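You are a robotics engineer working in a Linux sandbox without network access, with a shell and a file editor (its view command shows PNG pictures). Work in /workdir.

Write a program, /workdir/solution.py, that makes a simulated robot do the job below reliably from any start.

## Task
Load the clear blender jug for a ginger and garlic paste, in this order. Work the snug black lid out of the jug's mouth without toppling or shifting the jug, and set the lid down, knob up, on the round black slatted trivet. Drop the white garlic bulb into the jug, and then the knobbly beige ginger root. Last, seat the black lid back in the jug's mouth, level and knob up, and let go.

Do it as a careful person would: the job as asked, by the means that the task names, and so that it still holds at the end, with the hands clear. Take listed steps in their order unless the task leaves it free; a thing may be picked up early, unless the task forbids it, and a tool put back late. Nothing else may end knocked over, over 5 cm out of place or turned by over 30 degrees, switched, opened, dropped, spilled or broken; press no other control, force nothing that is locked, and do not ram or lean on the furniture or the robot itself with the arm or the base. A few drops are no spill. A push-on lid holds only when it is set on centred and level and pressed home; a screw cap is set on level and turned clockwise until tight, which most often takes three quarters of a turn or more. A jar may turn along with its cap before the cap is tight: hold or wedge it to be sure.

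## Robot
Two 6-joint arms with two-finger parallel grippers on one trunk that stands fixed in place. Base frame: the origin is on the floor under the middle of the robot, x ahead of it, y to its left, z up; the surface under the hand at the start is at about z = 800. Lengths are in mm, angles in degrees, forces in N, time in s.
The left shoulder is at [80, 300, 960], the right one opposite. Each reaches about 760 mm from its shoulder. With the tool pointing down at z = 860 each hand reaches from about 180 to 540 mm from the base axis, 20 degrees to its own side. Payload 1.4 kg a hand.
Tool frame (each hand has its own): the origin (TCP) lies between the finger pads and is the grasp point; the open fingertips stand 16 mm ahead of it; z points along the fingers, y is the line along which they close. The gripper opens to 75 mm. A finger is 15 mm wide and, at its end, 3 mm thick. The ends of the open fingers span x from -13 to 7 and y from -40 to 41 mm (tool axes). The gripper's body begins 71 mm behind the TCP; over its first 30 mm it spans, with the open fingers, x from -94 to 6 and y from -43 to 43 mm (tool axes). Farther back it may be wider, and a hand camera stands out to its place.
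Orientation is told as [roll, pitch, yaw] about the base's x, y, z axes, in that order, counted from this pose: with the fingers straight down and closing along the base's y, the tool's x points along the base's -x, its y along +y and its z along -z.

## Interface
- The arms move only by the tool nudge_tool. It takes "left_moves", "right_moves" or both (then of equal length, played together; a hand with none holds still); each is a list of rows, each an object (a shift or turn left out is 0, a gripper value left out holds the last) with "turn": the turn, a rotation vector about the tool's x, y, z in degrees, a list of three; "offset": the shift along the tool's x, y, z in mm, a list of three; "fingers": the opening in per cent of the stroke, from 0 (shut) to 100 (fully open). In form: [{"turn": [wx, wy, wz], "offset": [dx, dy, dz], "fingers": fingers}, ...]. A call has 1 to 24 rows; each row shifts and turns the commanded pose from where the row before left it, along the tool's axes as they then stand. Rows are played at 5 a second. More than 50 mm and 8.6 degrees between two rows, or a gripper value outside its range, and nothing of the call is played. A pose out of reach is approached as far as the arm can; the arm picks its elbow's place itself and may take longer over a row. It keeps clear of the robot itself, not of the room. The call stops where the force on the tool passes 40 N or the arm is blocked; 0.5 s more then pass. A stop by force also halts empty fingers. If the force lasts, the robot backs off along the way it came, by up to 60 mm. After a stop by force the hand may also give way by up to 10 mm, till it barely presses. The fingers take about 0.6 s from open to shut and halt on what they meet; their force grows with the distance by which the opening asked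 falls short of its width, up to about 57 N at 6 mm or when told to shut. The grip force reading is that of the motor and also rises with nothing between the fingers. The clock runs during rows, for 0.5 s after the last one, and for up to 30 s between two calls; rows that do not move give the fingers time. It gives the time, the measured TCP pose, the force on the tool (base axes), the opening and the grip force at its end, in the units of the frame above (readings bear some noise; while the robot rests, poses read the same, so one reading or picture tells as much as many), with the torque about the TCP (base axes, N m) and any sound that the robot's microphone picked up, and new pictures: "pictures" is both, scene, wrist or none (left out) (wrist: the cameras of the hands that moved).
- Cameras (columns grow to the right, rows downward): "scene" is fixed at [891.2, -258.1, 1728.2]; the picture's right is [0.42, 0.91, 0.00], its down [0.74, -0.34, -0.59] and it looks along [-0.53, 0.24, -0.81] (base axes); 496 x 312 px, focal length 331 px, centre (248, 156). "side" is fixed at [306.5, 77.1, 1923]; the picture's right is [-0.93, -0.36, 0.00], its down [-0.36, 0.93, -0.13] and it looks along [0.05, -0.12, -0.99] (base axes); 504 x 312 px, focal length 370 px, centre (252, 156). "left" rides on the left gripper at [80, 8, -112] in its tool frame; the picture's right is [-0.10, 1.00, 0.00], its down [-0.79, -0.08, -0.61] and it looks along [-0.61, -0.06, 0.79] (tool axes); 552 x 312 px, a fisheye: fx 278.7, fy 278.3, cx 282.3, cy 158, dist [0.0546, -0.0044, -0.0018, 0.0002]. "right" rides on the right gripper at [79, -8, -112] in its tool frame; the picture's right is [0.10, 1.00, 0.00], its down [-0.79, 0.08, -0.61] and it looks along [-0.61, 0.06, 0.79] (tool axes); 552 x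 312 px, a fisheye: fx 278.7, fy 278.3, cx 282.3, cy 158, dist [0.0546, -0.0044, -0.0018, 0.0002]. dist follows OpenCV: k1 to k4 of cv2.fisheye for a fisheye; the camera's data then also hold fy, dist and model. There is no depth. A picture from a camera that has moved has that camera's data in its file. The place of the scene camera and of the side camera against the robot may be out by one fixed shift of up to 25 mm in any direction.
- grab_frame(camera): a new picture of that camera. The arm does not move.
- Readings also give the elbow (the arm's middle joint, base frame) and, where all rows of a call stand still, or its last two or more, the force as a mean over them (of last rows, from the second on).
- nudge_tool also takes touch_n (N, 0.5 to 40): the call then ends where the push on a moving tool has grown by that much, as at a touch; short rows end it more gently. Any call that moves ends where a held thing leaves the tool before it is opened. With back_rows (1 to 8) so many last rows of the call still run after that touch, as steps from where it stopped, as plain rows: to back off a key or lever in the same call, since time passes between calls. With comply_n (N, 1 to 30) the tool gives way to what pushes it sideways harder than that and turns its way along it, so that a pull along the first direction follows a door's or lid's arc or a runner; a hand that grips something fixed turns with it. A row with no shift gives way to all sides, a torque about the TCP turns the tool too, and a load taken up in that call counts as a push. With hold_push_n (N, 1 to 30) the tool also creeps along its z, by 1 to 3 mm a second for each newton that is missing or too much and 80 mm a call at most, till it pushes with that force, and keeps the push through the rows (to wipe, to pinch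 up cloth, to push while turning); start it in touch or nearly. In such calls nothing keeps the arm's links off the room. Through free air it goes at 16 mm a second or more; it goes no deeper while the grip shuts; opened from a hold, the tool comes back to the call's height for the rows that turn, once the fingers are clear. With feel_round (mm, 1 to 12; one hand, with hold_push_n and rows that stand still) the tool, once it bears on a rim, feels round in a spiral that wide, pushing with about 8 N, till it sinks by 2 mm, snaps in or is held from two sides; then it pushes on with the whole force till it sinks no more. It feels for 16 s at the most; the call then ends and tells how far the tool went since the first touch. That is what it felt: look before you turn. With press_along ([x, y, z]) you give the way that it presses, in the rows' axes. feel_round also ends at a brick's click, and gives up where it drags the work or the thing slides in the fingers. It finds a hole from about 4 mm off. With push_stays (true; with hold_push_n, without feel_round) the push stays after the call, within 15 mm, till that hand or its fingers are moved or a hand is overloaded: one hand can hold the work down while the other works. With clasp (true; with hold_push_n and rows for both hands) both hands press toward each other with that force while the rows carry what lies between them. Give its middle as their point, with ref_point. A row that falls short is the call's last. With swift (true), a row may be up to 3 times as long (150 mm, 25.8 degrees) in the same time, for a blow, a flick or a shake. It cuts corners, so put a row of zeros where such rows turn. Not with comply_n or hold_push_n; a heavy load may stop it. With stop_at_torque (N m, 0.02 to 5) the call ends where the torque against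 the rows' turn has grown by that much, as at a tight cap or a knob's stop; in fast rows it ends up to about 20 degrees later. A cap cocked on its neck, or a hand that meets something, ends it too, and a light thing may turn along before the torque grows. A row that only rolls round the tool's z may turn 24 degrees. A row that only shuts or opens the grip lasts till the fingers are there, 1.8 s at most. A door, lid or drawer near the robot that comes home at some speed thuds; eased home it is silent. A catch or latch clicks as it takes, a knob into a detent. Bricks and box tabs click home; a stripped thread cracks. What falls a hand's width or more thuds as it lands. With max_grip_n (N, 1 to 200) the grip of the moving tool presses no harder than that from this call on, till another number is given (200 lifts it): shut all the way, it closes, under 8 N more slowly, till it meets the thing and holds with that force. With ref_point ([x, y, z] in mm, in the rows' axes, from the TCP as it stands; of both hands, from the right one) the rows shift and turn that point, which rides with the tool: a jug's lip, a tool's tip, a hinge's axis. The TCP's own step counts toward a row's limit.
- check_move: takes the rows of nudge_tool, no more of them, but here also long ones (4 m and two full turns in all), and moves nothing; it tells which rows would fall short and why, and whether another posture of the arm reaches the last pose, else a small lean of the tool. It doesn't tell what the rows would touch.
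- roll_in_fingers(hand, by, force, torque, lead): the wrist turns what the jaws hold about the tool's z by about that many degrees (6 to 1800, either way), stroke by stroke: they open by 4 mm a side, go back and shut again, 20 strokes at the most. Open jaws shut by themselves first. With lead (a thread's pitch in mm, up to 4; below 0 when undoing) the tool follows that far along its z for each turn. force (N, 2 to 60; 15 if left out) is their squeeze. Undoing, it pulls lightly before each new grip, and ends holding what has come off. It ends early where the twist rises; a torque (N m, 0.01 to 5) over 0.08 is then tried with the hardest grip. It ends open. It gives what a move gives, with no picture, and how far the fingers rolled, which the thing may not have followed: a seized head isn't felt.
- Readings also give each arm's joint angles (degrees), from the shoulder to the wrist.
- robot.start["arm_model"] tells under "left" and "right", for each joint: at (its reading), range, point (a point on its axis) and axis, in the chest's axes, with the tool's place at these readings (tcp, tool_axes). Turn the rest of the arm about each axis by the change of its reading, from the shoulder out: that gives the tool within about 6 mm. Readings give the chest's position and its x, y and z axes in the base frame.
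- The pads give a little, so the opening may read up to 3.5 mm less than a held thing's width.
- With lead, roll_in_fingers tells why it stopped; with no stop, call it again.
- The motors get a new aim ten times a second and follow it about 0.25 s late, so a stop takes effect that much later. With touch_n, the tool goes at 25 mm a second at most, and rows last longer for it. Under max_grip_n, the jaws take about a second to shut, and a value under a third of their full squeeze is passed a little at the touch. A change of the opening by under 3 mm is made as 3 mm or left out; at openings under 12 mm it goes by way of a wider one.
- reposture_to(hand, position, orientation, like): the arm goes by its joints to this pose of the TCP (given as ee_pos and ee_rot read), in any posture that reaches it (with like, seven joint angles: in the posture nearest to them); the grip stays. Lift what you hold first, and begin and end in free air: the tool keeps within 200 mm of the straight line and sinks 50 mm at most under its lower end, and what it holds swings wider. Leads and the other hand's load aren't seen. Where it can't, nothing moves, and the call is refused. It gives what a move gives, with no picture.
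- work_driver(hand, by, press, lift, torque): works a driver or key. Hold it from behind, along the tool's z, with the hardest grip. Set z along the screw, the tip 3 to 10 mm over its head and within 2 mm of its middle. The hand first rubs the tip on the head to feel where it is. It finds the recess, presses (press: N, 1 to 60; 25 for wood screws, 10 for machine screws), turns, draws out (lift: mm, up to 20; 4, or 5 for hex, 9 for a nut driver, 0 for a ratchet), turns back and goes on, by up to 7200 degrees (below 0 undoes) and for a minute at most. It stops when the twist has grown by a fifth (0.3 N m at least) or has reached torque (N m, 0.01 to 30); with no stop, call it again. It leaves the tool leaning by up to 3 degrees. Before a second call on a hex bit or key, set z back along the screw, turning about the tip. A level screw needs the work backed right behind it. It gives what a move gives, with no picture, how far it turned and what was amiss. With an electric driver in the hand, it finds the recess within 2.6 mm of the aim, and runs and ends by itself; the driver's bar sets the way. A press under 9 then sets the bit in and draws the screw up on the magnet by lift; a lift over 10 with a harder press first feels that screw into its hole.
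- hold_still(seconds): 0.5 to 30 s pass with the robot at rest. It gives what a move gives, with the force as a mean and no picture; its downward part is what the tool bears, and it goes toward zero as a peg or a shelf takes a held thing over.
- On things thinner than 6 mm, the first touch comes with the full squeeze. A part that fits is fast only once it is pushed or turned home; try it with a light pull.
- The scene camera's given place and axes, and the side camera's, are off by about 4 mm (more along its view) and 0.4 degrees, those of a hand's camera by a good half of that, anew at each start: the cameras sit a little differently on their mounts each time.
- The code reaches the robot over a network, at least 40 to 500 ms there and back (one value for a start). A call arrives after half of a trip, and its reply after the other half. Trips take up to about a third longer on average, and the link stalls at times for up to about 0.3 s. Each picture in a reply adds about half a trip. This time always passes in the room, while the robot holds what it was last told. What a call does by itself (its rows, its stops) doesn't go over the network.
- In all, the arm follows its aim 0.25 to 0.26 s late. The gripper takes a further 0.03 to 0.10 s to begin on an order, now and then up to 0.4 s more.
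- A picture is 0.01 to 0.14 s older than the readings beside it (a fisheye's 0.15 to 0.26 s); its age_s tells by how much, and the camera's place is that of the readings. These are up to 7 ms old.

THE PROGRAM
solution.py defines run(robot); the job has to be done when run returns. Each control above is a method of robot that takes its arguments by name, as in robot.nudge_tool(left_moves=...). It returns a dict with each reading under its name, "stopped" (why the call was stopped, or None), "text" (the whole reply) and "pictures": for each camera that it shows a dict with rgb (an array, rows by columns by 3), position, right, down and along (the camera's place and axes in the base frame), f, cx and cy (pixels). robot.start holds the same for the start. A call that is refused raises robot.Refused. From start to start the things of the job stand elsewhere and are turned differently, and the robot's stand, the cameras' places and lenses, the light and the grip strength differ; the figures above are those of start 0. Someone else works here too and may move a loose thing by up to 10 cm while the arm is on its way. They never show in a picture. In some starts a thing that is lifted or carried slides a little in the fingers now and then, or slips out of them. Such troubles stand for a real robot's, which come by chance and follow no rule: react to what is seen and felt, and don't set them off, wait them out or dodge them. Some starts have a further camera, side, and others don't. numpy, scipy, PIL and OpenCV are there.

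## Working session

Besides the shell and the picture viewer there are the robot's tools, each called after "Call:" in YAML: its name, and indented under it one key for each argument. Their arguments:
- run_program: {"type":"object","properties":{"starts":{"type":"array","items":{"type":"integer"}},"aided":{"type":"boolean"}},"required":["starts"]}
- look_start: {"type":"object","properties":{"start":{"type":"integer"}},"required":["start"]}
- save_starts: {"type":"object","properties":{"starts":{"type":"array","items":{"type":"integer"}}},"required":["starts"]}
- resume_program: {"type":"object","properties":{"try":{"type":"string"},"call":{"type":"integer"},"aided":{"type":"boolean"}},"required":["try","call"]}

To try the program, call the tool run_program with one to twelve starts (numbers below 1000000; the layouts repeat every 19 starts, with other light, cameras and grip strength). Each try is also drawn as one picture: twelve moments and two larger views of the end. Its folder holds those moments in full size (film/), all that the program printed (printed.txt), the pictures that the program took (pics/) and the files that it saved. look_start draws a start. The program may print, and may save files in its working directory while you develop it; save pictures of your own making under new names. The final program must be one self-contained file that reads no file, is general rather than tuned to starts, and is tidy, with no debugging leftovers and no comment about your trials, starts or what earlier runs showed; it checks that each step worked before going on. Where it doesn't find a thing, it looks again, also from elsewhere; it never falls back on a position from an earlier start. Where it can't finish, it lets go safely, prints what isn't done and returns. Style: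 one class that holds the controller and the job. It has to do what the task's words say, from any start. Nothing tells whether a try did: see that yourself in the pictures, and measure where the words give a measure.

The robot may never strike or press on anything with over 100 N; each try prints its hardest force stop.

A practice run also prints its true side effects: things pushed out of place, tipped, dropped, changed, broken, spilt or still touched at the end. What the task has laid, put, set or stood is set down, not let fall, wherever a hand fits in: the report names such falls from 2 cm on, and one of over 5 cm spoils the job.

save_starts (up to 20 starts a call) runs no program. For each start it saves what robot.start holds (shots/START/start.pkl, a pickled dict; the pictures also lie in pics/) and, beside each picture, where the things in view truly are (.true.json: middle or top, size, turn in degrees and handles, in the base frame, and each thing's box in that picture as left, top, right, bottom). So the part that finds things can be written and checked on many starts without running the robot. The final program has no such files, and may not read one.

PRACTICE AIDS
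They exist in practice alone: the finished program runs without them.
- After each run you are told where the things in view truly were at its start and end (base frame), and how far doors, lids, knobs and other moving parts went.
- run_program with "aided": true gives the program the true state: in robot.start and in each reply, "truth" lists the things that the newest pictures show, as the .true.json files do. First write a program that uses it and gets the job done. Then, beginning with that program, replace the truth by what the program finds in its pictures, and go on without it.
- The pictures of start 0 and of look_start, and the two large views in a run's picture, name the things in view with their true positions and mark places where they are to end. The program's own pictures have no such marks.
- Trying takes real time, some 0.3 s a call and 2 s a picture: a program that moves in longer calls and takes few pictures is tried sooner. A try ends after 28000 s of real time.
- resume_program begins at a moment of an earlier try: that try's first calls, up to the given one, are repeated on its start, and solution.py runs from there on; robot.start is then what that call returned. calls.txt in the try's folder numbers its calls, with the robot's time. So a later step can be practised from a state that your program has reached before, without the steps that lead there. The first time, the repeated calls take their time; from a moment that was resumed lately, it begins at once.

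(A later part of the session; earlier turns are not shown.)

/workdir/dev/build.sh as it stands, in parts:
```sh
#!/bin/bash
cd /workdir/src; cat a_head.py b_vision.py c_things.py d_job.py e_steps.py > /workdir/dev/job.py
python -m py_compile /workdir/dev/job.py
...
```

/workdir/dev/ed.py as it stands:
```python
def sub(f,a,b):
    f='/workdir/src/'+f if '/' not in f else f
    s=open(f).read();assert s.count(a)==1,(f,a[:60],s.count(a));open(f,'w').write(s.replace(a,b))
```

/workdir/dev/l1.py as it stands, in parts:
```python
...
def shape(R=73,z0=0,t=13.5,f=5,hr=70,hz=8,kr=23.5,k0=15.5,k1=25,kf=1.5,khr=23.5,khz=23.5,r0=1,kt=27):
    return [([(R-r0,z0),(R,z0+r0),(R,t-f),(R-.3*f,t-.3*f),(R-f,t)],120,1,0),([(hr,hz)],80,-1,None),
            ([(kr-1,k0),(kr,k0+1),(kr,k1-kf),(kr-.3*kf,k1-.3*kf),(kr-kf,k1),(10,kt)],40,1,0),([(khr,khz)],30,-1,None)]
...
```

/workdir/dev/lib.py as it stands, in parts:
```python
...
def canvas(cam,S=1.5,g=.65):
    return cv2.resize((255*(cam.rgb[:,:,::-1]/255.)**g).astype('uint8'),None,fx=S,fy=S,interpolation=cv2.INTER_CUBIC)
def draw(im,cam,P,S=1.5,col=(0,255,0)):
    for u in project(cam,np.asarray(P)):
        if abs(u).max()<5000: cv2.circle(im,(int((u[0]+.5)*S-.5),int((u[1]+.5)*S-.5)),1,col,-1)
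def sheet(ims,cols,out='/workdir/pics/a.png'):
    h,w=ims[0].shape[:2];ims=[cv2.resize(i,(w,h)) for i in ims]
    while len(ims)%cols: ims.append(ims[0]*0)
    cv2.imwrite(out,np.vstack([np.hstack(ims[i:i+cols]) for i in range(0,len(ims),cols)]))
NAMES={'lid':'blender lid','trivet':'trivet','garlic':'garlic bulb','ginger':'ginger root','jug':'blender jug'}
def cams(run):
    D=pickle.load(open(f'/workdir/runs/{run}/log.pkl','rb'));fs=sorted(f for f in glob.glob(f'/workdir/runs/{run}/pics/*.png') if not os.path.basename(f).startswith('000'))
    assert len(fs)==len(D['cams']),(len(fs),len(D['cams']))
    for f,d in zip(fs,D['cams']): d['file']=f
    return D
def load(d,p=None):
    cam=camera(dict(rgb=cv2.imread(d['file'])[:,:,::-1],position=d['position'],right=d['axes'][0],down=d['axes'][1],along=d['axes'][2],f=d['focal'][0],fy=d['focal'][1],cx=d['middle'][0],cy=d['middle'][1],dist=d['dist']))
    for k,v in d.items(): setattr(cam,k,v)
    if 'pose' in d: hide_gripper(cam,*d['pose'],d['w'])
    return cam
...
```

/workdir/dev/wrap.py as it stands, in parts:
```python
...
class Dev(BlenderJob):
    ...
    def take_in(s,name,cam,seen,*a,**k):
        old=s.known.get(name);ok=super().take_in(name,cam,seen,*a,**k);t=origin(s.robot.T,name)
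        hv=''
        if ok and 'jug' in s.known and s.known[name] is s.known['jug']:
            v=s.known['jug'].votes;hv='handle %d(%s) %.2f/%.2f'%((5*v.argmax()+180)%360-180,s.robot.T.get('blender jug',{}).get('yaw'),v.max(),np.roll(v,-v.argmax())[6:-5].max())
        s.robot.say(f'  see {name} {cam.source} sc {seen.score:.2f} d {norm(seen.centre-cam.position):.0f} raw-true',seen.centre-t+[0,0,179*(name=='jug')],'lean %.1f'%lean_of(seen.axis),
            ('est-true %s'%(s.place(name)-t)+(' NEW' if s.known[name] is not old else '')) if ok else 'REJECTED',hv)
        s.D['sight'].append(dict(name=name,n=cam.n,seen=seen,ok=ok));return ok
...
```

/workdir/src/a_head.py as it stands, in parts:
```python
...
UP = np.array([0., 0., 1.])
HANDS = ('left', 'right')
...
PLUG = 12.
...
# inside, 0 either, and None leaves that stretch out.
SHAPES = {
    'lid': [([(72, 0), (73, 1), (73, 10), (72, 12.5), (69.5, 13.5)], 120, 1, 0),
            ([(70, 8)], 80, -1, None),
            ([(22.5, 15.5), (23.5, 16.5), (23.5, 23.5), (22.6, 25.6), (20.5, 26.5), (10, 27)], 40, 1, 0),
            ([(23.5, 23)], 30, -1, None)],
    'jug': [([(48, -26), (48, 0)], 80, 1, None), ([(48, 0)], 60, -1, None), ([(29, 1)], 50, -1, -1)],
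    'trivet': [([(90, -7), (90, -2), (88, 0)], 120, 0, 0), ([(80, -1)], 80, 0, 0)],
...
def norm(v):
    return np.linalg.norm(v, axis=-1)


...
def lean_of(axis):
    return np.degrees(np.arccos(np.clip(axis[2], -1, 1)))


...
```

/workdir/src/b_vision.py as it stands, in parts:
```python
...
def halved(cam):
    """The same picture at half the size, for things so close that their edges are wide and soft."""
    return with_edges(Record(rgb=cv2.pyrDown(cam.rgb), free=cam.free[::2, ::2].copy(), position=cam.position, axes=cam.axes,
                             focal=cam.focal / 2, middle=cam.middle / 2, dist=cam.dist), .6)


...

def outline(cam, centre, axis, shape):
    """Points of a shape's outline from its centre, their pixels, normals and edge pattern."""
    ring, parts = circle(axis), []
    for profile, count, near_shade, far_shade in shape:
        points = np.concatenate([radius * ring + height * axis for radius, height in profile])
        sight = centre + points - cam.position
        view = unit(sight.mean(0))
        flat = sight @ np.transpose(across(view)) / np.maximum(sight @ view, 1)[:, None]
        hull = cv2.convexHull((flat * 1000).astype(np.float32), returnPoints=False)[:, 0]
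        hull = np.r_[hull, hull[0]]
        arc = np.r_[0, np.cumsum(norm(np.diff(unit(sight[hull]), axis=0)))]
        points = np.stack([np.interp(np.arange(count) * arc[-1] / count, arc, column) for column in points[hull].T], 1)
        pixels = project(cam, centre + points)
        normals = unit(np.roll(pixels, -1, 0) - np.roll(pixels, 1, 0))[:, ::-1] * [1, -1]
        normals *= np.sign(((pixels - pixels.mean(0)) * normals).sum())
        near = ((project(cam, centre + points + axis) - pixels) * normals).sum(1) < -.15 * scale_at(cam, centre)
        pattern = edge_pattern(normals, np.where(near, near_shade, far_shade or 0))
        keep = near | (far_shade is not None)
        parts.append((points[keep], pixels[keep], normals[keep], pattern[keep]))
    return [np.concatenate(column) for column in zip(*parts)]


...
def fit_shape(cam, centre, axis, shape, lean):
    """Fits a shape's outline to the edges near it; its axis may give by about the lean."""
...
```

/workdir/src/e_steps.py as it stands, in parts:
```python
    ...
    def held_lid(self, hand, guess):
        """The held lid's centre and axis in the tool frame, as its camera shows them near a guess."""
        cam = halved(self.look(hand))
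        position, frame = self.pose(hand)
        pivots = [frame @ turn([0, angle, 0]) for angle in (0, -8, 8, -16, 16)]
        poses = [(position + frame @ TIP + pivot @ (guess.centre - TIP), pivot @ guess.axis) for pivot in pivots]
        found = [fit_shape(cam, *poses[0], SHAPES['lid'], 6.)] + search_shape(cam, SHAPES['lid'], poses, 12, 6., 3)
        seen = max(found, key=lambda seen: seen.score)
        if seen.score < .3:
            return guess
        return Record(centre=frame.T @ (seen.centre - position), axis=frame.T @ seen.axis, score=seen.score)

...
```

```bash
cd /workdir; sed -n 1,140p runs/009_start2/log.txt | cut -c1-200
```

```text
  1   1.6   glide l [398.3 299.7 976. ] miss [-0.7  0.3 -3.3] F [-2.6, -0.5, -3.5] 
  2   3.3   glide r [ 394.2 -302.5  975. ] miss [-1.6  0.2 -2.5] F [-5.4, -0.2, -4.1] 
  3   4.1   fingers 75.0 -> 75.0 0.1
  5   8.6   travel l [ 418.1  218.4 1168.1] tilt 72 
  6   9.4 mount left [ 2.6 -1.9 -4.5]
  7  10.4   fingers 75.0 -> 75.0 0.0
  9  14.8   travel r [ 418.5 -217.1 1169. ] tilt 72 
 10  15.6 mount right [ 1.5 -0.8 -2.4]
 11  18.8   travel l [ 300.6  401.5 1088.9] tilt 25 
 12  21.6   travel r [ 299.9 -400.2 1088.3] tilt 25 
 15  25.5   travel l [ 366.8  104.7 1122.5] tilt 39 
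 16  26.3   see lid left sc 0.66 d 357 raw-true [ 2.7 -8.8 13.6] lean 3.4 est-true [4.6 2.6 0.5] NEW handle -85(-90.0) 0.14/0.09
 17  28.0   travel l [ 440.    62.3 1096.9] tilt 38 
 18  28.8   see lid left sc 0.62 d 268 raw-true [2.9 6.5 1.3] lean 1.2 est-true [7.  8.3 0.5] handle -85(-90.0) 0.23/0.14
 19  32.1   travel l [ 299.9  398.7 1090.2] tilt 25 
 20  35.2   travel r [ 393.9  -83.8 1123. ] tilt 39 
 21  36.0   see lid right sc 0.70 d 333 raw-true [  2.3 -20.1 -24. ] lean 4.8 est-true [7.5 4.  0.5] handle -90(-90.0) 0.25/0.20
 22  37.7   travel r [ 444.2  -56.2 1095.2] tilt 38 
 23  38.6   see lid right sc 0.66 d 271 raw-true [7.9 3.8 4. ] lean 1.0 est-true [10.4  6.7  0.6] handle -90(-90.0) 0.42/0.26
 24  42.0   travel r [ 298.3 -401.8 1089.5] tilt 25 
 25  42.0   see lid scene sc 0.72 d 873 raw-true [-14.9  12.9   5.3] lean 0.1 est-true [6.9 7.9 0.7] handle -90(-90.0) 0.65/0.50
 26  42.0   see lid side sc 0.66 d 948 raw-true [ -5.4   8.8 -14.5] lean 0.1 est-true [5.4 8.  0.6] handle -90(-90.0) 1.08/0.52
 29  45.6   travel l [407.7 257.3 969.5] tilt 11 
 30  46.5   see trivet left sc 0.60 d 297 raw-true [ 0.7  8.6 -2.7] lean 1.8 est-true [ 0.5  8.4 -0.1] NEW 
 30  46.5 survey [] -> True 
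 31  47.8   travel l [402.9 252.1 965.3] tilt 11 
 32  48.6   see trivet left sc 0.59 d 295 raw-true [ 1.3  8.4 -1.2] lean 1.5 est-true [ 1.3  8.1 -0.1] 
 33  51.0   travel l [ 390.9   96.2 1123.6] tilt 39 
 34  51.8   see lid left sc 0.62 d 336 raw-true [6.6 4.3 1.5] lean 1.8 est-true [5.3 8.2 0.7] handle -90(-90.0) 1.11/0.53
 34  51.8 lid_tilt ['left'] -> 48 lid:[ 530     0  1004.6]/0 jug:[ 530     0  1005.5]/0
 35  53.8   travel l [ 464.9   51.2 1083. ] tilt 48 
 36  54.6   see lid left sc 0.66 d 230 raw-true [3.8 9.4 1.9] lean 0.6 est-true [5.2 8.3 0.8] handle -90(-90.0) 1.15/0.53
 37  56.2   glide l [ 498.2   31.  1060.1] miss [-1.3  0.   0.9] F [-5.2, 2.7, -2.5] 
 38  57.0   see lid left sc 0.73 d 189 raw-true [5.  8.4 1. ] lean 0.8 est-true [4.8 8.7 0.8] handle -90(-90.0) 1.20/0.53
 39  58.5   glide l [ 518.1   19.  1043.5] miss [0.2 1.  1.4] F [-7.1, 3.6, -4.1] 
 40  59.4   see lid left sc 0.69 d 160 raw-true [3.7 8.8 0.4] lean 0.3 est-true [4.5 8.9 0.8] handle -90(-90.0) 1.23/0.57
 41  60.9   glide l [ 528.9   12.4 1039.3] miss [-0.7 -1.1  1.4] F [-10.5, 7.0, -6.1] 
 42  62.1   glide l [ 528.9   12.4 1039.3] miss [ 1.  -0.9  2.6] F [-3.4, 1.4, -1.0] 
 43  63.2   glide l [ 528.9   12.4 1039.3] miss [ 0.5 -0.   1.7] F [2.9, -1.4, 2.2] 
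 44  64.2   glide l [ 528.9   12.4 1039.3] miss [-0.6 -0.4 -1. ] F [6.0, -2.5, 3.4] 
 45  65.4   glide l [ 528.9   12.4 1034.3] miss [1.4 0.4 0.3] F [5.8, -2.9, 3.3] 
 46  67.1   fingers 0 -> 51.0 59.2
 47  68.0   held [17.7  0.9 24. ] ax [-42.6  -0.1 -38.4] sc 0.66 est-true [3.9 7.3 0.9] lean 0.4 lid:[ 531     3  1004.6]/0 jug:[ 530     0  1005.5]/0
 48  70.7   glide l [ 529.2   12.8 1054.7] miss [-0.2  0.4  0.7] F [-6.2, 4.2, -4.0] 
 49  72.5   glide l [ 529.2   12.8 1082.7] miss [ 0.1 -0.1  1.1] F [-6.1, 3.6, -5.0] 
 49  72.5 take_lid ['left'] -> True lid:[ 531     4  1053.6]/0 jug:[ 530     0  1005.5]/0
 50  73.5   glide l [ 529.5   12.7 1082.2] miss [0.3 0.4 2.8] F [-2.0, 1.1, -2.3] 
 51  76.3   glide l [ 420.2  250.7 1082.2] miss [-0.1 -0.1 -0.5] F [0.8, -0.5, -2.2] 
 52  78.6   glide l [420.2 250.7 907.2] miss [-3.3  1.3 -1.5] F [0.9, -0.5, 2.3] 
 52  78.6 carry_lid ['left'] -> True lid:[425  243  876.6]/1 jug:[ 530     0  1005.5]/0
 53  78.6   see trivet scene sc 0.48 d 1150 raw-true [ 2.5  6.5 15.5] lean 0.4 est-true [-0.4 11.1  0.1] 
 53  78.6 confirm ['trivet'] -> True 
 53  78.6 recheck ['trivet'] -> True 
 54  80.8   glide l [469.6 245.1 887.4] miss [-0.5  0.1 -0.6] F [-4.5, 0.5, -0.4] 
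 55  81.7   held [18.  -0.3 22.8] ax [-43.    0.6 -37.9] sc 0.53 est-true [-3.4  8.3  0.5] lean 1.2 lid:[477  236  857.6]/1 jug:[ 530     0  1005.5]/0
 56  83.3   glide l [470.5 245.8 875.7] miss [-2.2  0.1 -0.9] F [0.1, -0.6, 1.1] 
 57  85.5   glide l [470.5 245.8 858.7] miss [-0.7  0.1  0.5] F [-0.4, -0.5, 1.7] 
 58  86.8   glide l [470.5 245.8 858.7] miss [-1.2  0.1 -0.3] F [1.7, -0.2, 4.9] 
 60  88.8   fingers 75.0 -> 74.9 0.1
 61  91.0   glide l [443.7 249.1 912.4] miss [1.4 0.5 0.9] F [2.4, -0.5, -1.8] 
 61  91.0 lower_lid ['left'] -> True lid:[478  236  829.6]/0 jug:[ 530     0  1005.5]/0
 62  92.5   glide l [426.5 251.6 884.7] miss [-1.4 -0.   0.4] F [2.7, -0.2, 0.8] 
 63  93.3   see lid left sc 0.52 d 194 raw-true [-2.6 10.7  1.9] lean 0.3 est-true [-3.6 10.7  0.5] NEW 
 63  93.3 lid_lies_on ['left', 'trivet'] -> True lid:[478  236  829.6]/0 jug:[ 530     0  1005.5]/0
 63  93.3 move_lid ['trivet'] -> True lid:[478  236  829.6]/0 jug:[ 530     0  1005.5]/0
 64  96.2   travel l [ 299.6  399.9 1091.5] tilt 25 
 67  99.5   travel r [ 417.3 -200.4  971.2] tilt 11 
 68 100.4   see garlic right sc 0.82 d 301 raw-true [ 6.6  8.5 -2.9] lean 0.0 est-true [ 5.6  8.2 -1. ] NEW 
 68 100.4   plan [ 488.2 -179.9  822. ] z [  9.6   2.7 -56.4] closing 84 open 72
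 69 102.5   travel r [ 482.9 -182.3  898. ] tilt 10 
 70 103.3   see garlic right sc 0.67 d 203 raw-true [ 8.4 11.7 -1.4] lean 0.0 est-true [ 7.6 10.6 -1.1] 
 70 103.3   plan [ 489.8 -177.6  822.9] z [ 14.3   4.1 -55.3] closing 85 open 72
 71 104.9   fingers 72.0 -> 72.0 0.1
 72 106.6   glide r [ 485.1 -178.9  860.1] miss [-1.5 -1.2 -2.6] F [8.0, 1.8, -0.7] 
 73 108.4   glide r [ 489.8 -177.6  822.9] miss [-2.2 -0.6  1.7] F [-2.1, -0.8, 2.3] 
 74 110.4   fingers 0 -> 43.7 27.9
 75 112.7   glide r [ 480.4 -180.3  897.2] miss [ 0.3  0.3 -2.2] F [0.0, -1.1, -2.3] 
 76 117.3   travel r [ 535.9    7.1 1097.7] tilt 52 
 77 117.3   see jug scene sc 0.88 d 996 raw-true [6.5 4.2 9.5] lean 0.0 est-true [ 5.2  8.7 -0.3] handle -90(-90.0) 1.45/0.63
 77 117.3 confirm ['jug'] -> True 
 77 117.3 recheck ['jug'] -> True 
 78 119.0   glide r [ 532.9    6.1 1076.8] miss [-0.   0.2 -1. ] F [6.9, 3.5, 2.9] 
 78 119.0 carry_food ['right'] -> True 
 79 121.0   glide r [ 532.9    6.3 1025.9] miss [-2.   0.6 -1.4] F [5.5, 2.8, 1.9] 
 80 122.0 SOUND heard: thud
 80 122.0   fingers 75.0 -> 74.8 0.0
 81 124.2   glide r [ 507.9   -8.  1076. ] miss [ 1.4 -0.3 -2.5] F [2.2, 0.7, -1.9] 
 82 130.1   travel r [ 299.1 -400.6 1090.2] tilt 25 
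 82 130.1 lies_in_jug ['garlic'] -> False 
 82 130.1 drop_in ['garlic'] -> False 
 85 135.1   travel l [375.7 228.8 970.3] tilt 11 
 86 136.0   see garlic left sc 0.42 d 319 raw-true [-89.  252.  -53.6] lean 0.0 REJECTED 
 86 136.0   see garlic left sc 0.00 d 296 raw-true [-131.5  189.6  -48.9] lean 0.0 REJECTED 
 87 138.4   travel l [494.9 308.3 973.6] tilt 11 
 88 139.2   see garlic left sc 0.09 d 275 raw-true [-57.5 372.5 -31.2] lean 0.0 REJECTED 
 88 139.2   see garlic left sc 0.00 d 296 raw-true [ 40.7 291.9 -11.4] lean 0.0 REJECTED 
 89 142.0   travel l [ 299.6  399.5 1089. ] tilt 25 
 90 143.8   travel r [ 284.3 -333.6 1055.5] tilt 11 
 92 147.2   travel r [ 301.3 -178.5 1058. ] tilt 12 
 94 151.0   travel r [ 298.8 -399.8 1089. ] tilt 25 
 95 153.8   travel l [ 299.4  178.6 1057.6] tilt 12 
 97 156.8   travel l [377.5 285.6 969.3] tilt 11 
 98 157.6   see garlic left sc 0.14 d 278 raw-true [-171.8  348.9  -39.1] lean 0.0 REJECTED 
 98 157.6   see garlic left sc 0.02 d 293 raw-true [-95.4 262.1 -26.1] lean 0.0 REJECTED 
 99 159.8   travel l [ 286.4  332.6 1059.6] tilt 13 
101 162.6   travel l [ 299.7  399.1 1091.5] tilt 25 
102 164.5   travel r [ 407.8 -332.4 1087.5] tilt 20 
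104 167.9   travel r [ 383.2 -194.5 1054.2] tilt 28 
106 171.3   travel r [ 296.4 -398.9 1085. ] tilt 24 
107 173.9   travel l [ 386.6  195.7 1054.2] tilt 28 
109 177.0   travel l [ 409.7  333.4 1088.1] tilt 20 
111 180.0   travel l [ 298.6  399.1 1089. ] tilt 25 
111 180.0 lies_in_jug ['garlic'] -> False 
111 180.0 drop_in ['garlic'] -> False 
114 187.0   travel l [377.5 227.7 970.6] tilt 11 
115 187.9   see garlic left sc 0.37 d 321 raw-true [-85.1 259.5 -53.6] lean 0.0 REJECTED 
115 187.9   see garlic left sc 0.00 d 300 raw-true [-131.3  187.8  -53.5] lean 0.0 REJECTED 
116 190.1   travel l [496.2 308.1 974.8] tilt 11 
117 191.0   see garlic left sc 0.08 d 276 raw-true [-58.2 372.7 -30.9] lean 0.0 REJECTED 
117 191.0   see garlic left sc 0.00 d 295 raw-true [ 34.  261.3 -13.6] lean 0.0 REJECTED 
118 192.8   travel l [410.1 301.9 970.6] tilt 11 
119 193.6   see garlic left sc 0.18 d 255 raw-true [-160.   360.1  -19.3] lean 0.0 REJECTED 
119 193.6   see garlic left sc 0.00 d 293 raw-true [-85.6 263.  -38.7] lean 0.0 REJECTED 
120 195.9   travel l [ 299.4  397.7 1088.5] tilt 25 
121 197.7   travel r [ 284.9 -332.  1056.1] tilt 12 
123 201.1   travel r [ 299.1 -179.9 1057.3] tilt 12 
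125 204.9   travel r [ 298.6 -398.8 1090.1] tilt 25 
126 207.7   travel l [ 299.5  178.6 1060.1] tilt 12 
128 211.1   travel l [ 284.6  332.9 1056.4] tilt 12 
130 213.8   travel l [ 300.4  398.8 1092.3] tilt 25 
131 215.8   travel r [ 407.5 -331.5 1088.8] tilt 20 
133 219.1   travel r [ 384.4 -195.7 1053.6] tilt 28 
135 222.4   travel r [ 297.2 -399.9 1085.1] tilt 24 
136 225.0   travel l [ 385.3  193.8 1052.8] tilt 28 
138 228.1   travel l [ 409.1  334.4 1088.7] tilt 20 
140 230.9   travel l [ 299.5  398.2 1088.9] tilt 25 
140 230.9 lies_in_jug ['garlic'] -> False 
140 230.9 drop_in ['garlic'] -> False 
143 237.9   travel l [377.7 227.3 972. ] tilt 11 
144 238.8   see garlic left sc 0.44 d 301 raw-true [-96.3 255.6 -36.1] lean 0.0 REJECTED 
```

```bash
cd /workdir; sed -n 26,100p runs/009_start14/log.txt | cut -c1-200; python - <<'E'
import pickle
D=pickle.load(open('/workdir/runs/009_start14/log.pkl','rb'))
for k,v in D['model']['left'].items(): print(k,v)
E
```

```text
 31  61.5   travel l [480.6 225.8 968.7] tilt 11 
 32  62.7   see trivet left sc 0.65 d 297 raw-true [ 7.9 -0.5  0. ] lean 2.0 est-true [ 8.7 -2.7  0. ] 
 33  65.9   travel l [ 471.2   82.1 1095.2] tilt 47 
 34  67.0   see lid left sc 0.70 d 337 raw-true [ 6.3 -4.3  0.8] lean 0.9 est-true [ 7.2 -3.8  0.6] handle -85(-90.0) 1.13/0.68
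 34  67.0 lid_tilt ['left'] -> 64 lid:[ 630     0  1004.6]/0 jug:[ 630     0  1005.5]/0
 35  69.7   travel l [ 560.    34.5 1082.1] tilt 64 
 36  70.9   see lid left sc 0.65 d 223 raw-true [ 6.7 -2.   1.7] lean 1.1 est-true [ 7.5 -3.6  0.6] handle -85(-90.0) 1.21/0.74
 37  73.0   glide l [ 595.8   18.2 1057. ] miss [-1.6  0.3  0.3] F [-5.4, 2.9, -1.4] 
 38  74.1   see lid left sc 0.66 d 182 raw-true [ 6.4 -4.1  1. ] lean 1.1 est-true [ 7.6 -3.9  0.7] handle -85(-90.0) 1.26/0.75
 39  76.1   glide l [ 617.     6.9 1040.5] miss [ 2.6 -1.2  3.9] F [-12.3, 5.6, -4.7] 
 40  77.3   see lid left sc 0.58 d 154 raw-true [ 8.8 -6.4  1.8] lean 0.7 est-true [ 8.1 -4.5  0.7] handle -85(-90.0) 1.27/0.77
 41  79.4   glide l [ 629.1    0.2 1036.3] miss [-0.3  0.3  2.8] F [-5.8, 3.5, -2.2] 
 42  81.0   glide l [ 629.1    0.2 1036.3] miss [ 0.3 -1.2 -0.3] F [-6.7, 3.7, -2.1] 
 43  82.5   glide l [ 629.1    0.2 1031.3] miss [ 0.8 -0.6  0. ] F [3.6, -2.1, 0.8] 
 44  84.4   fingers 0 -> 51.0 57.8
 45  85.5   held [13.5 -0.5 14.3] ax [-48.7   1.1 -30.2] sc 0.46 est-true [ 5.8 -4.2  8.2] lean 6.2 lid:[ 630     0  1004.6]/0 jug:[ 630     0  1005.5]/0
 46  88.6   glide l [ 629.9   -0.5 1051.2] miss [0.3 0.5 1.1] F [-6.8, 2.2, -3.5] 
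 47  90.5   glide l [ 629.9   -0.5 1079.2] miss [-0.4 -0.  -1.2] F [-14.3, 7.0, -8.2] 
 47  90.5 take_lid ['left'] -> True lid:[ 630     1  1051.6]/0 jug:[ 630     0  1005.5]/0
 48  92.1   glide l [ 631.1   -1.7 1072. ] miss [-2.3  0.8  4.3] F [-6.7, 3.7, -2.9] FAIL
 48  92.1 carry_lid ['left'] -> False lid:[ 629     2  1048.6]/3 jug:[ 630     0  1005.5]/0
 48  92.1   glide l [ 629.6   -1.6 1072. ] miss [-0.8  0.7  4.3] F [-6.7, 3.7, -2.9] FAIL
 48  92.1 carry_lid ['left'] -> False lid:[ 629     2  1048.6]/3 jug:[ 630     0  1005.5]/0
 49  93.6 STOPPED nudge_tool stopped in row 3 (left hand): the force on the tool changed by as much as was asked; the commanded pose now lies on the row's line, as far along as the tool got
 49  93.6   glide l [628.8  -0.9 830.7] miss [ -1.    0.7 232.3] F [9.0, -4.3, 2.2] FAIL
 50  95.0   fingers 75.0 -> 75.0 0.0
 51  97.6   glide l [ 602.6   13.5 1110. ] miss [ 1.3 -0.   6.3] F [-0.3, 0.8, -3.9] 
 51  97.6 rescue_lid ['left'] -> False lid:[ 629     2  1004.6]/0 jug:[ 630     0  1005.5]/0
 51  97.6 move_lid ['trivet'] -> False lid:[ 629     2  1004.6]/0 jug:[ 630     0  1005.5]/0
 53 102.4   travel l [484.9 227.3 971.2] tilt 11 
 54 103.6   see trivet left sc 0.64 d 299 raw-true [10.7 -1.2 -0.5] lean 1.6 est-true [11.  -2.3 -0.1] 
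 55 106.9   travel l [ 300.3  400.  1087.6] tilt 25 
 58 113.1   travel l [ 474.    83.5 1095.8] tilt 47 
 59 114.3   see lid left sc 0.71 d 335 raw-true [ 8.4 -5.1  0.6] lean 0.2 est-true [ 8.5 -5.   0.4] NEW handle -85(-90.0) 0.24/0.24
 59 114.3 lid_tilt ['left'] -> 64 lid:[ 629     2  1004.6]/0 jug:[ 630     0  1005.5]/0
 60 116.9   travel l [ 561.    34.7 1083.3] tilt 64 
 61 118.1   see lid left sc 0.62 d 221 raw-true [ 5.3 -5.4  0.9] lean 0.9 est-true [ 6.6 -5.5  0.5] handle -85(-90.0) 0.31/0.26
 62 120.2   glide l [ 594.    18.4 1057. ] miss [0.9 0.7 1.5] F [-11.1, 5.3, -3.3] 
 63 121.4   see lid left sc 0.60 d 180 raw-true [ 7.  -4.1  0.6] lean 0.6 est-true [ 7.1 -4.8  0.6] handle -90(-90.0) 0.37/0.32
 64 123.5   glide l [ 615.5    8.  1040.4] miss [0.5 0.2 1.8] F [-7.3, 3.1, -1.8] 
 65 124.7   see lid left sc 0.49 d 155 raw-true [ 7.4 -4.5  1.4] lean 0.7 est-true [ 7.  -4.5  0.6] handle -90(-90.0) 0.45/0.35
 66 127.8   glide l [ 627.     2.3 1036.2] miss [-0.2 -0.4  2.8] F [-11.7, 4.9, -3.8] 
 67 129.1   glide l [ 627.     2.3 1036.2] miss [ 0.1 -0.9  2.1] F [-3.6, 2.2, -0.6] 
 68 130.5   glide l [ 627.     2.3 1036.2] miss [ 0.8  0.1 -2.9] F [3.0, -1.5, -0.1] 
 69 131.8   glide l [ 627.     2.3 1036.2] miss [-0.5 -1.3 -0.5] F [-8.7, 4.5, -4.6] 
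 70 133.4   glide l [ 627.     2.3 1031.2] miss [ 1.   0.4 -0.1] F [5.5, -2.7, 1.5] 
 71 135.4   fingers 0 -> 50.9 58.9
 72 136.6   held [21.4 -2.  17.8] ax [-52.7   0.1 -22.4] sc 0.46 est-true [ 3.6 -5.2 -0.4] lean 2.7 lid:[ 629     3  1004.6]/0 jug:[ 630     0  1005.5]/0
 73 139.6   glide l [ 627.5    2.7 1051.3] miss [-0.8  0.4  0.6] F [-6.8, 3.7, -2.4] 
 74 141.8   glide l [ 627.5    2.7 1079.3] miss [-0.4 -0.4  0.5] F [-10.8, 5.4, -6.1] 
 74 141.8 take_lid ['left'] -> True lid:[ 629     3  1053.6]/0 jug:[ 630     0  1005.5]/0
 75 143.3   glide l [ 626.1    2.8 1079.7] miss [ 0.7  0.2 -9.4] F [13.0, -6.7, 4.1] 
 76 146.5   glide l [ 500.2  226.2 1079.7] miss [ 0.3 -1.8 -1. ] F [4.4, -2.7, 3.3] 
 77 149.1   glide l [500.2 226.2 904.7] miss [-2.   2.  -4.5] F [-0.7, 0.7, 2.7] 
 77 149.1 carry_lid ['left'] -> True lid:[498  229  874.6]/2 jug:[ 630     0  1005.5]/0
 78 149.1   see trivet scene sc 0.18 d 1009 raw-true [ 4.  -6.8 -0.2] lean 0.1 REJECTED 
 79 149.1   see trivet side sc 0.13 d 1174 raw-true [ 11.4   0.2 -14.8] lean 0.1 REJECTED 
 79 149.1 confirm ['trivet'] -> False 
 80 156.5   travel r [412.2  69.6 977.2] tilt 36 
 81 157.6   see trivet right sc 0.39 d 389 raw-true [10.9  3.9  3.8] lean 0.6 est-true [10.9 -1.8  0.1] 
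 82 162.4   travel r [ 299.3 -398.2 1089.5] tilt 25 
 82 162.4 recheck ['trivet'] -> True 
 83 164.7   glide l [549.4 218.5 884.8] miss [ 1.3 -0.9  0.3] F [-3.7, 0.6, -2.2] 
 84 165.8   held [13.4  0.2 17.7] ax [-46.4   1.8 -33.6] sc 0.44 est-true [11.1 -5.2  5.5] lean 13.1 lid:[551  221  860.6]/3 jug:[ 630     0  1005.5]/0
 85 170.7   glide l [550.4 215.7 868.4] miss [ 0.2 -0.1 -0.7] F [-5.5, 1.1, 0.7] 
 86 173.3   glide l [550.4 215.7 851.4] miss [ 7.7 -1.6 11.9] F [-1.4, 0.1, 3.1] 
 87 175.6   glide l [550.4 215.7 851.4] miss [ 7.8 -0.1 10.8] F [-1.4, 0.6, 5.6] 
 89 178.3   fingers 75.0 -> 74.9 0.1
 90 180.8   glide l [530.1 219.8 912.6] miss [-0.3  0.2 -3.7] F [3.2, 0.4, 0.1] 
 90 180.8 lower_lid ['left'] -> True lid:[557  219  829.6]/0 jug:[ 630     0  1005.5]/0
 91 182.8   glide l [506.1 223.9 883.3] miss [-0.7  0.8  0.2] F [3.4, -1.2, -2.6] 
 92 183.9   see lid left sc 0.58 d 202 raw-true [10.  -2.8 -0.2] lean 1.1 est-true [10.7 -3.   0.5] NEW 
 92 183.9 lid_lies_on ['left', 'trivet'] -> True lid:[557  219  829.6]/0 jug:[ 630     0  1005.5]/0
 92 183.9 move_lid ['trivet'] -> True lid:[557  219  829.6]/0 jug:[ 630     0  1005.5]/0
 93 187.7   travel l [ 299.9  399.8 1092.1] tilt 25 
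at [-0.21, 26.68, 0.0, 93.15, 60.27, 89.9, -0.25]
range [[-148.0, 173.0], [-88.0, 118.0], [0.0, 0.0], [2.0, 175.0], [-88.0, 88.0], [2.0, 178.0], [-118.0, 118.0]]
point [[60.0, 300.0, -40.9], [80.0, 300.0, 0.0], [80.0, 300.0, 0.0], [198.5, 300.5, 235.9], [440.9, 301.4, 166.1], [480.3, 301.6, 92.0], [440.7, 301.4, 56.8]]
axis [[0.0, 0.0, -1.0], [-0.0037, 1.0, 0.0], [0.0, 0.0, 0.0], [-0.0037, 1.0, 0.0], [-0.0037, 1.0, 0.0], [1.0, 0.0037, -0.0017], [0.0017, 0.0018, 1.0]]
slides [False, False, False, False, False, False, False]
tcp [396.5, 301.1, -74.1]
tool_axes [[-1.0, 0.0007, 0.0017], [0.0007, 1.0, -0.0018], [-0.0017, -0.0018, -1.0]]
```

```bash
cd /workdir/dev; cat > h1.py <<'E'
from lib import *
ims=[]
for run in sys.argv[1:]:
  D=cams(run)
  for d in D['cams']:
    if d['source'] in HANDS and 45<d['w']<56:
        cam=load(d);im=canvas(cam,1.2,.6);cv2.putText(im,'%s %d'%(run,d['n']),(3,15),0,.6,(0,255,255));ims.append(im)
sheet(ims[:8],2)
E
python h1.py 009_start14 009_start2 009_start7
```

```text
(no output)
```

View /workdir/pics/a.png

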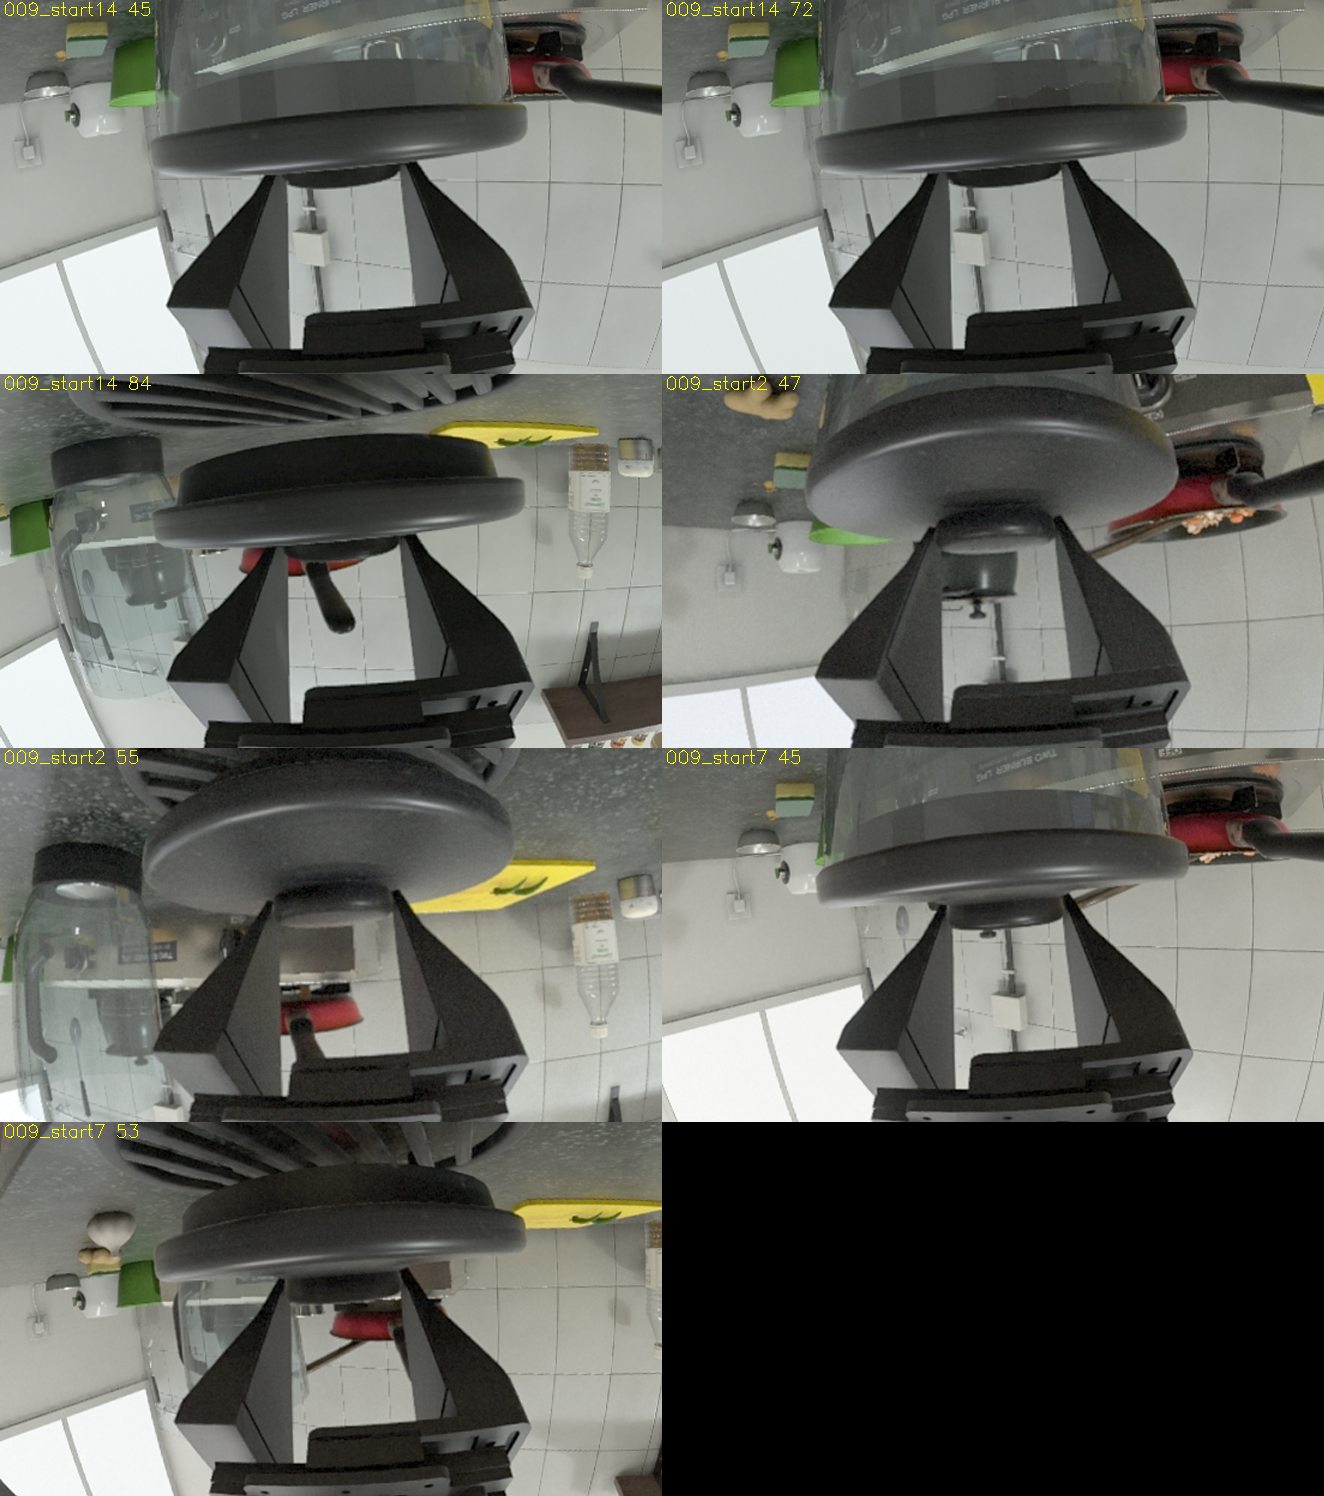

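```bash
cd /workdir/dev; python - <<'E'
from ed import sub
sub('b_vision.py',"""        keep = near | (far_shade is not None)
""","""        keep = (near | (far_shade is not None)) & ~behind(cam.position - centre, points, axis, shape[0][0])
""")
sub('b_vision.py',"""def outline(cam, centre, axis, shape):""",'''def behind(eye, points, axis, profile):
    """Which of the points above or below a round part it hides from the eye."""
    radii, heights = np.transpose(profile)
    rise = points @ axis
    face = np.clip(rise, heights.min() - .01, heights.max() + .01)
    share = (face - rise) / (eye @ axis - rise + 1e-9)
    return (share > 0) & (norm(np.cross(points + share[:, None] * (eye - points), axis)) < radii.max() - 2)


def outline(cam, centre, axis, shape):''')
sub('a_head.py',"""SHAPES = {
    'lid': [([(72, 0), (73, 1), (73, 10), (72, 12.5), (69.5, 13.5)], 120, 1, 0),
            ([(70, 8)], 80, -1, None),
            ([(22.5, 15.5), (23.5, 16.5), (23.5, 23.5), (22.6, 25.6), (20.5, 26.5), (10, 27)], 40, 1, 0),
            ([(23.5, 23)], 30, -1, None)],
""","""BRIM = [(72, 0), (73, 1), (73, 10), (72, 12.5), (69.5, 13.5)]
KNOB = [(22.5, 15.5), (23.5, 16.5), (23.5, 23.5), (22.6, 25.6), (20.5, 26.5), (10, 27)]
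SHAPES = {
    'lid': [(BRIM, 120, 1, 0), ([(70, 8)], 80, -1, None), (KNOB, 40, 1, 0), ([(23.5, 23)], 30, -1, None)],
    'held lid': [(BRIM, 120, 0, 0), ([(64, -2), (63, -PLUG)], 90, 1, None), (KNOB, 50, 0, 0)],
""")
E
cat > h2.py <<'E'
from lib import *
ims=[]
for run in sys.argv[1:]:
  D=cams(run);guess=None
  for d in D['cams']:
    if d['source'] in HANDS and 47<d['w']<56:
        cam=load(d);p,R=d['pose']
        if 'lid' in d['places']: guess=(R.T@(d['places']['lid']-p),R.T@UP)
        for h in (cam,halved(cam)):
            s=fit_shape(h,p+R@guess[0],R@guess[1],SHAPES['held lid'],6.)
            c,a=R.T@(s.centre-p),R.T@s.axis
            print(run,d['n'],'guess',guess[0],'diff',c-guess[0],'pitch/roll',np.degrees(np.cross(guess[1],a))[[1,0,2]],'sc %.2f'%s.score,'true tilt',d['T']['blender lid'].get('tilt'),'lean %.1f'%lean_of(s.axis))
        im=canvas(cam,1.2,.6);draw(im,cam,s.centre+outline(cam,s.centre,s.axis,SHAPES['held lid'])[0],1.2);cv2.putText(im,'%s %d'%(run,d['n']),(3,15),0,.6,(0,255,255));ims.append(im)
sheet(ims[:8],2)
E
python h2.py 009_start14 009_start2 009_start7
```

```text
009_start14 45 guess [19.4  0.3 19.5] diff [-0.3  0.6  0.9] pitch/roll [ 0.1  0.1 -0.2] sc 0.68 true tilt 0 lean 0.2
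009_start14 45 guess [19.4  0.3 19.5] diff [-1.2 -1.2  2.4] pitch/roll [-0.2  0.2 -0.5] sc 0.71 true tilt 0 lean 0.6
009_start14 72 guess [19.2 -0.6 20.2] diff [-1.  -1.   1.5] pitch/roll [-0.2  0.1 -0.3] sc 0.66 true tilt 0 lean 0.4
009_start14 72 guess [19.2 -0.6 20.2] diff [-1.5 -1.3  2.6] pitch/roll [-0.3  0.2 -0.4] sc 0.71 true tilt 0 lean 0.6
009_start14 84 guess [19.2 -0.6 20.2] diff [-2.1 -0.   4. ] pitch/roll [-0.3  0.1 -0.2] sc 0.71 true tilt 3 lean 3.1
009_start14 84 guess [19.2 -0.6 20.2] diff [-2.4  0.2  4. ] pitch/roll [-0.6  0.1 -0.1] sc 0.72 true tilt 3 lean 3.4
009_start2 47 guess [17.6 -0.5 24.4] diff [ 0.9  1.3 -1.1] pitch/roll [ 0.3 -0.1  0.2] sc 0.59 true tilt 0 lean 0.4
009_start2 47 guess [17.6 -0.5 24.4] diff [ 0.   1.2 -0.6] pitch/roll [-0.4 -0.1  0.1] sc 0.65 true tilt 0 lean 0.5
009_start2 55 guess [17.6 -0.5 24.4] diff [ 0.4  0.5 -0.2] pitch/roll [-0.2 -0.   0. ] sc 0.44 true tilt 1 lean 0.5
009_start2 55 guess [17.6 -0.5 24.4] diff [ 0.2  0.1 -1.4] pitch/roll [-0.4  0.4 -0.5] sc 0.54 true tilt 1 lean 0.8
009_start7 45 guess [20.2  0.1 20.4] diff [-1.2  0.9  0.7] pitch/roll [-0.9 -0.3  0.5] sc 0.66 true tilt 0 lean 1.1
009_start7 45 guess [20.2  0.1 20.4] diff [-1.4  1.3  0.7] pitch/roll [-1.1 -0.3  0.5] sc 0.69 true tilt 0 lean 1.2
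009_start7 53 guess [20.2  0.1 20.4] diff [-2.  -0.   1.6] pitch/roll [-1.4 -0.2  0.4] sc 0.53 true tilt 0 lean 1.0
009_start7 53 guess [20.2  0.1 20.4] diff [-2.2  0.4  1.3] pitch/roll [-1.7 -0.4  0.7] sc 0.59 true tilt 0 lean 1.4
```

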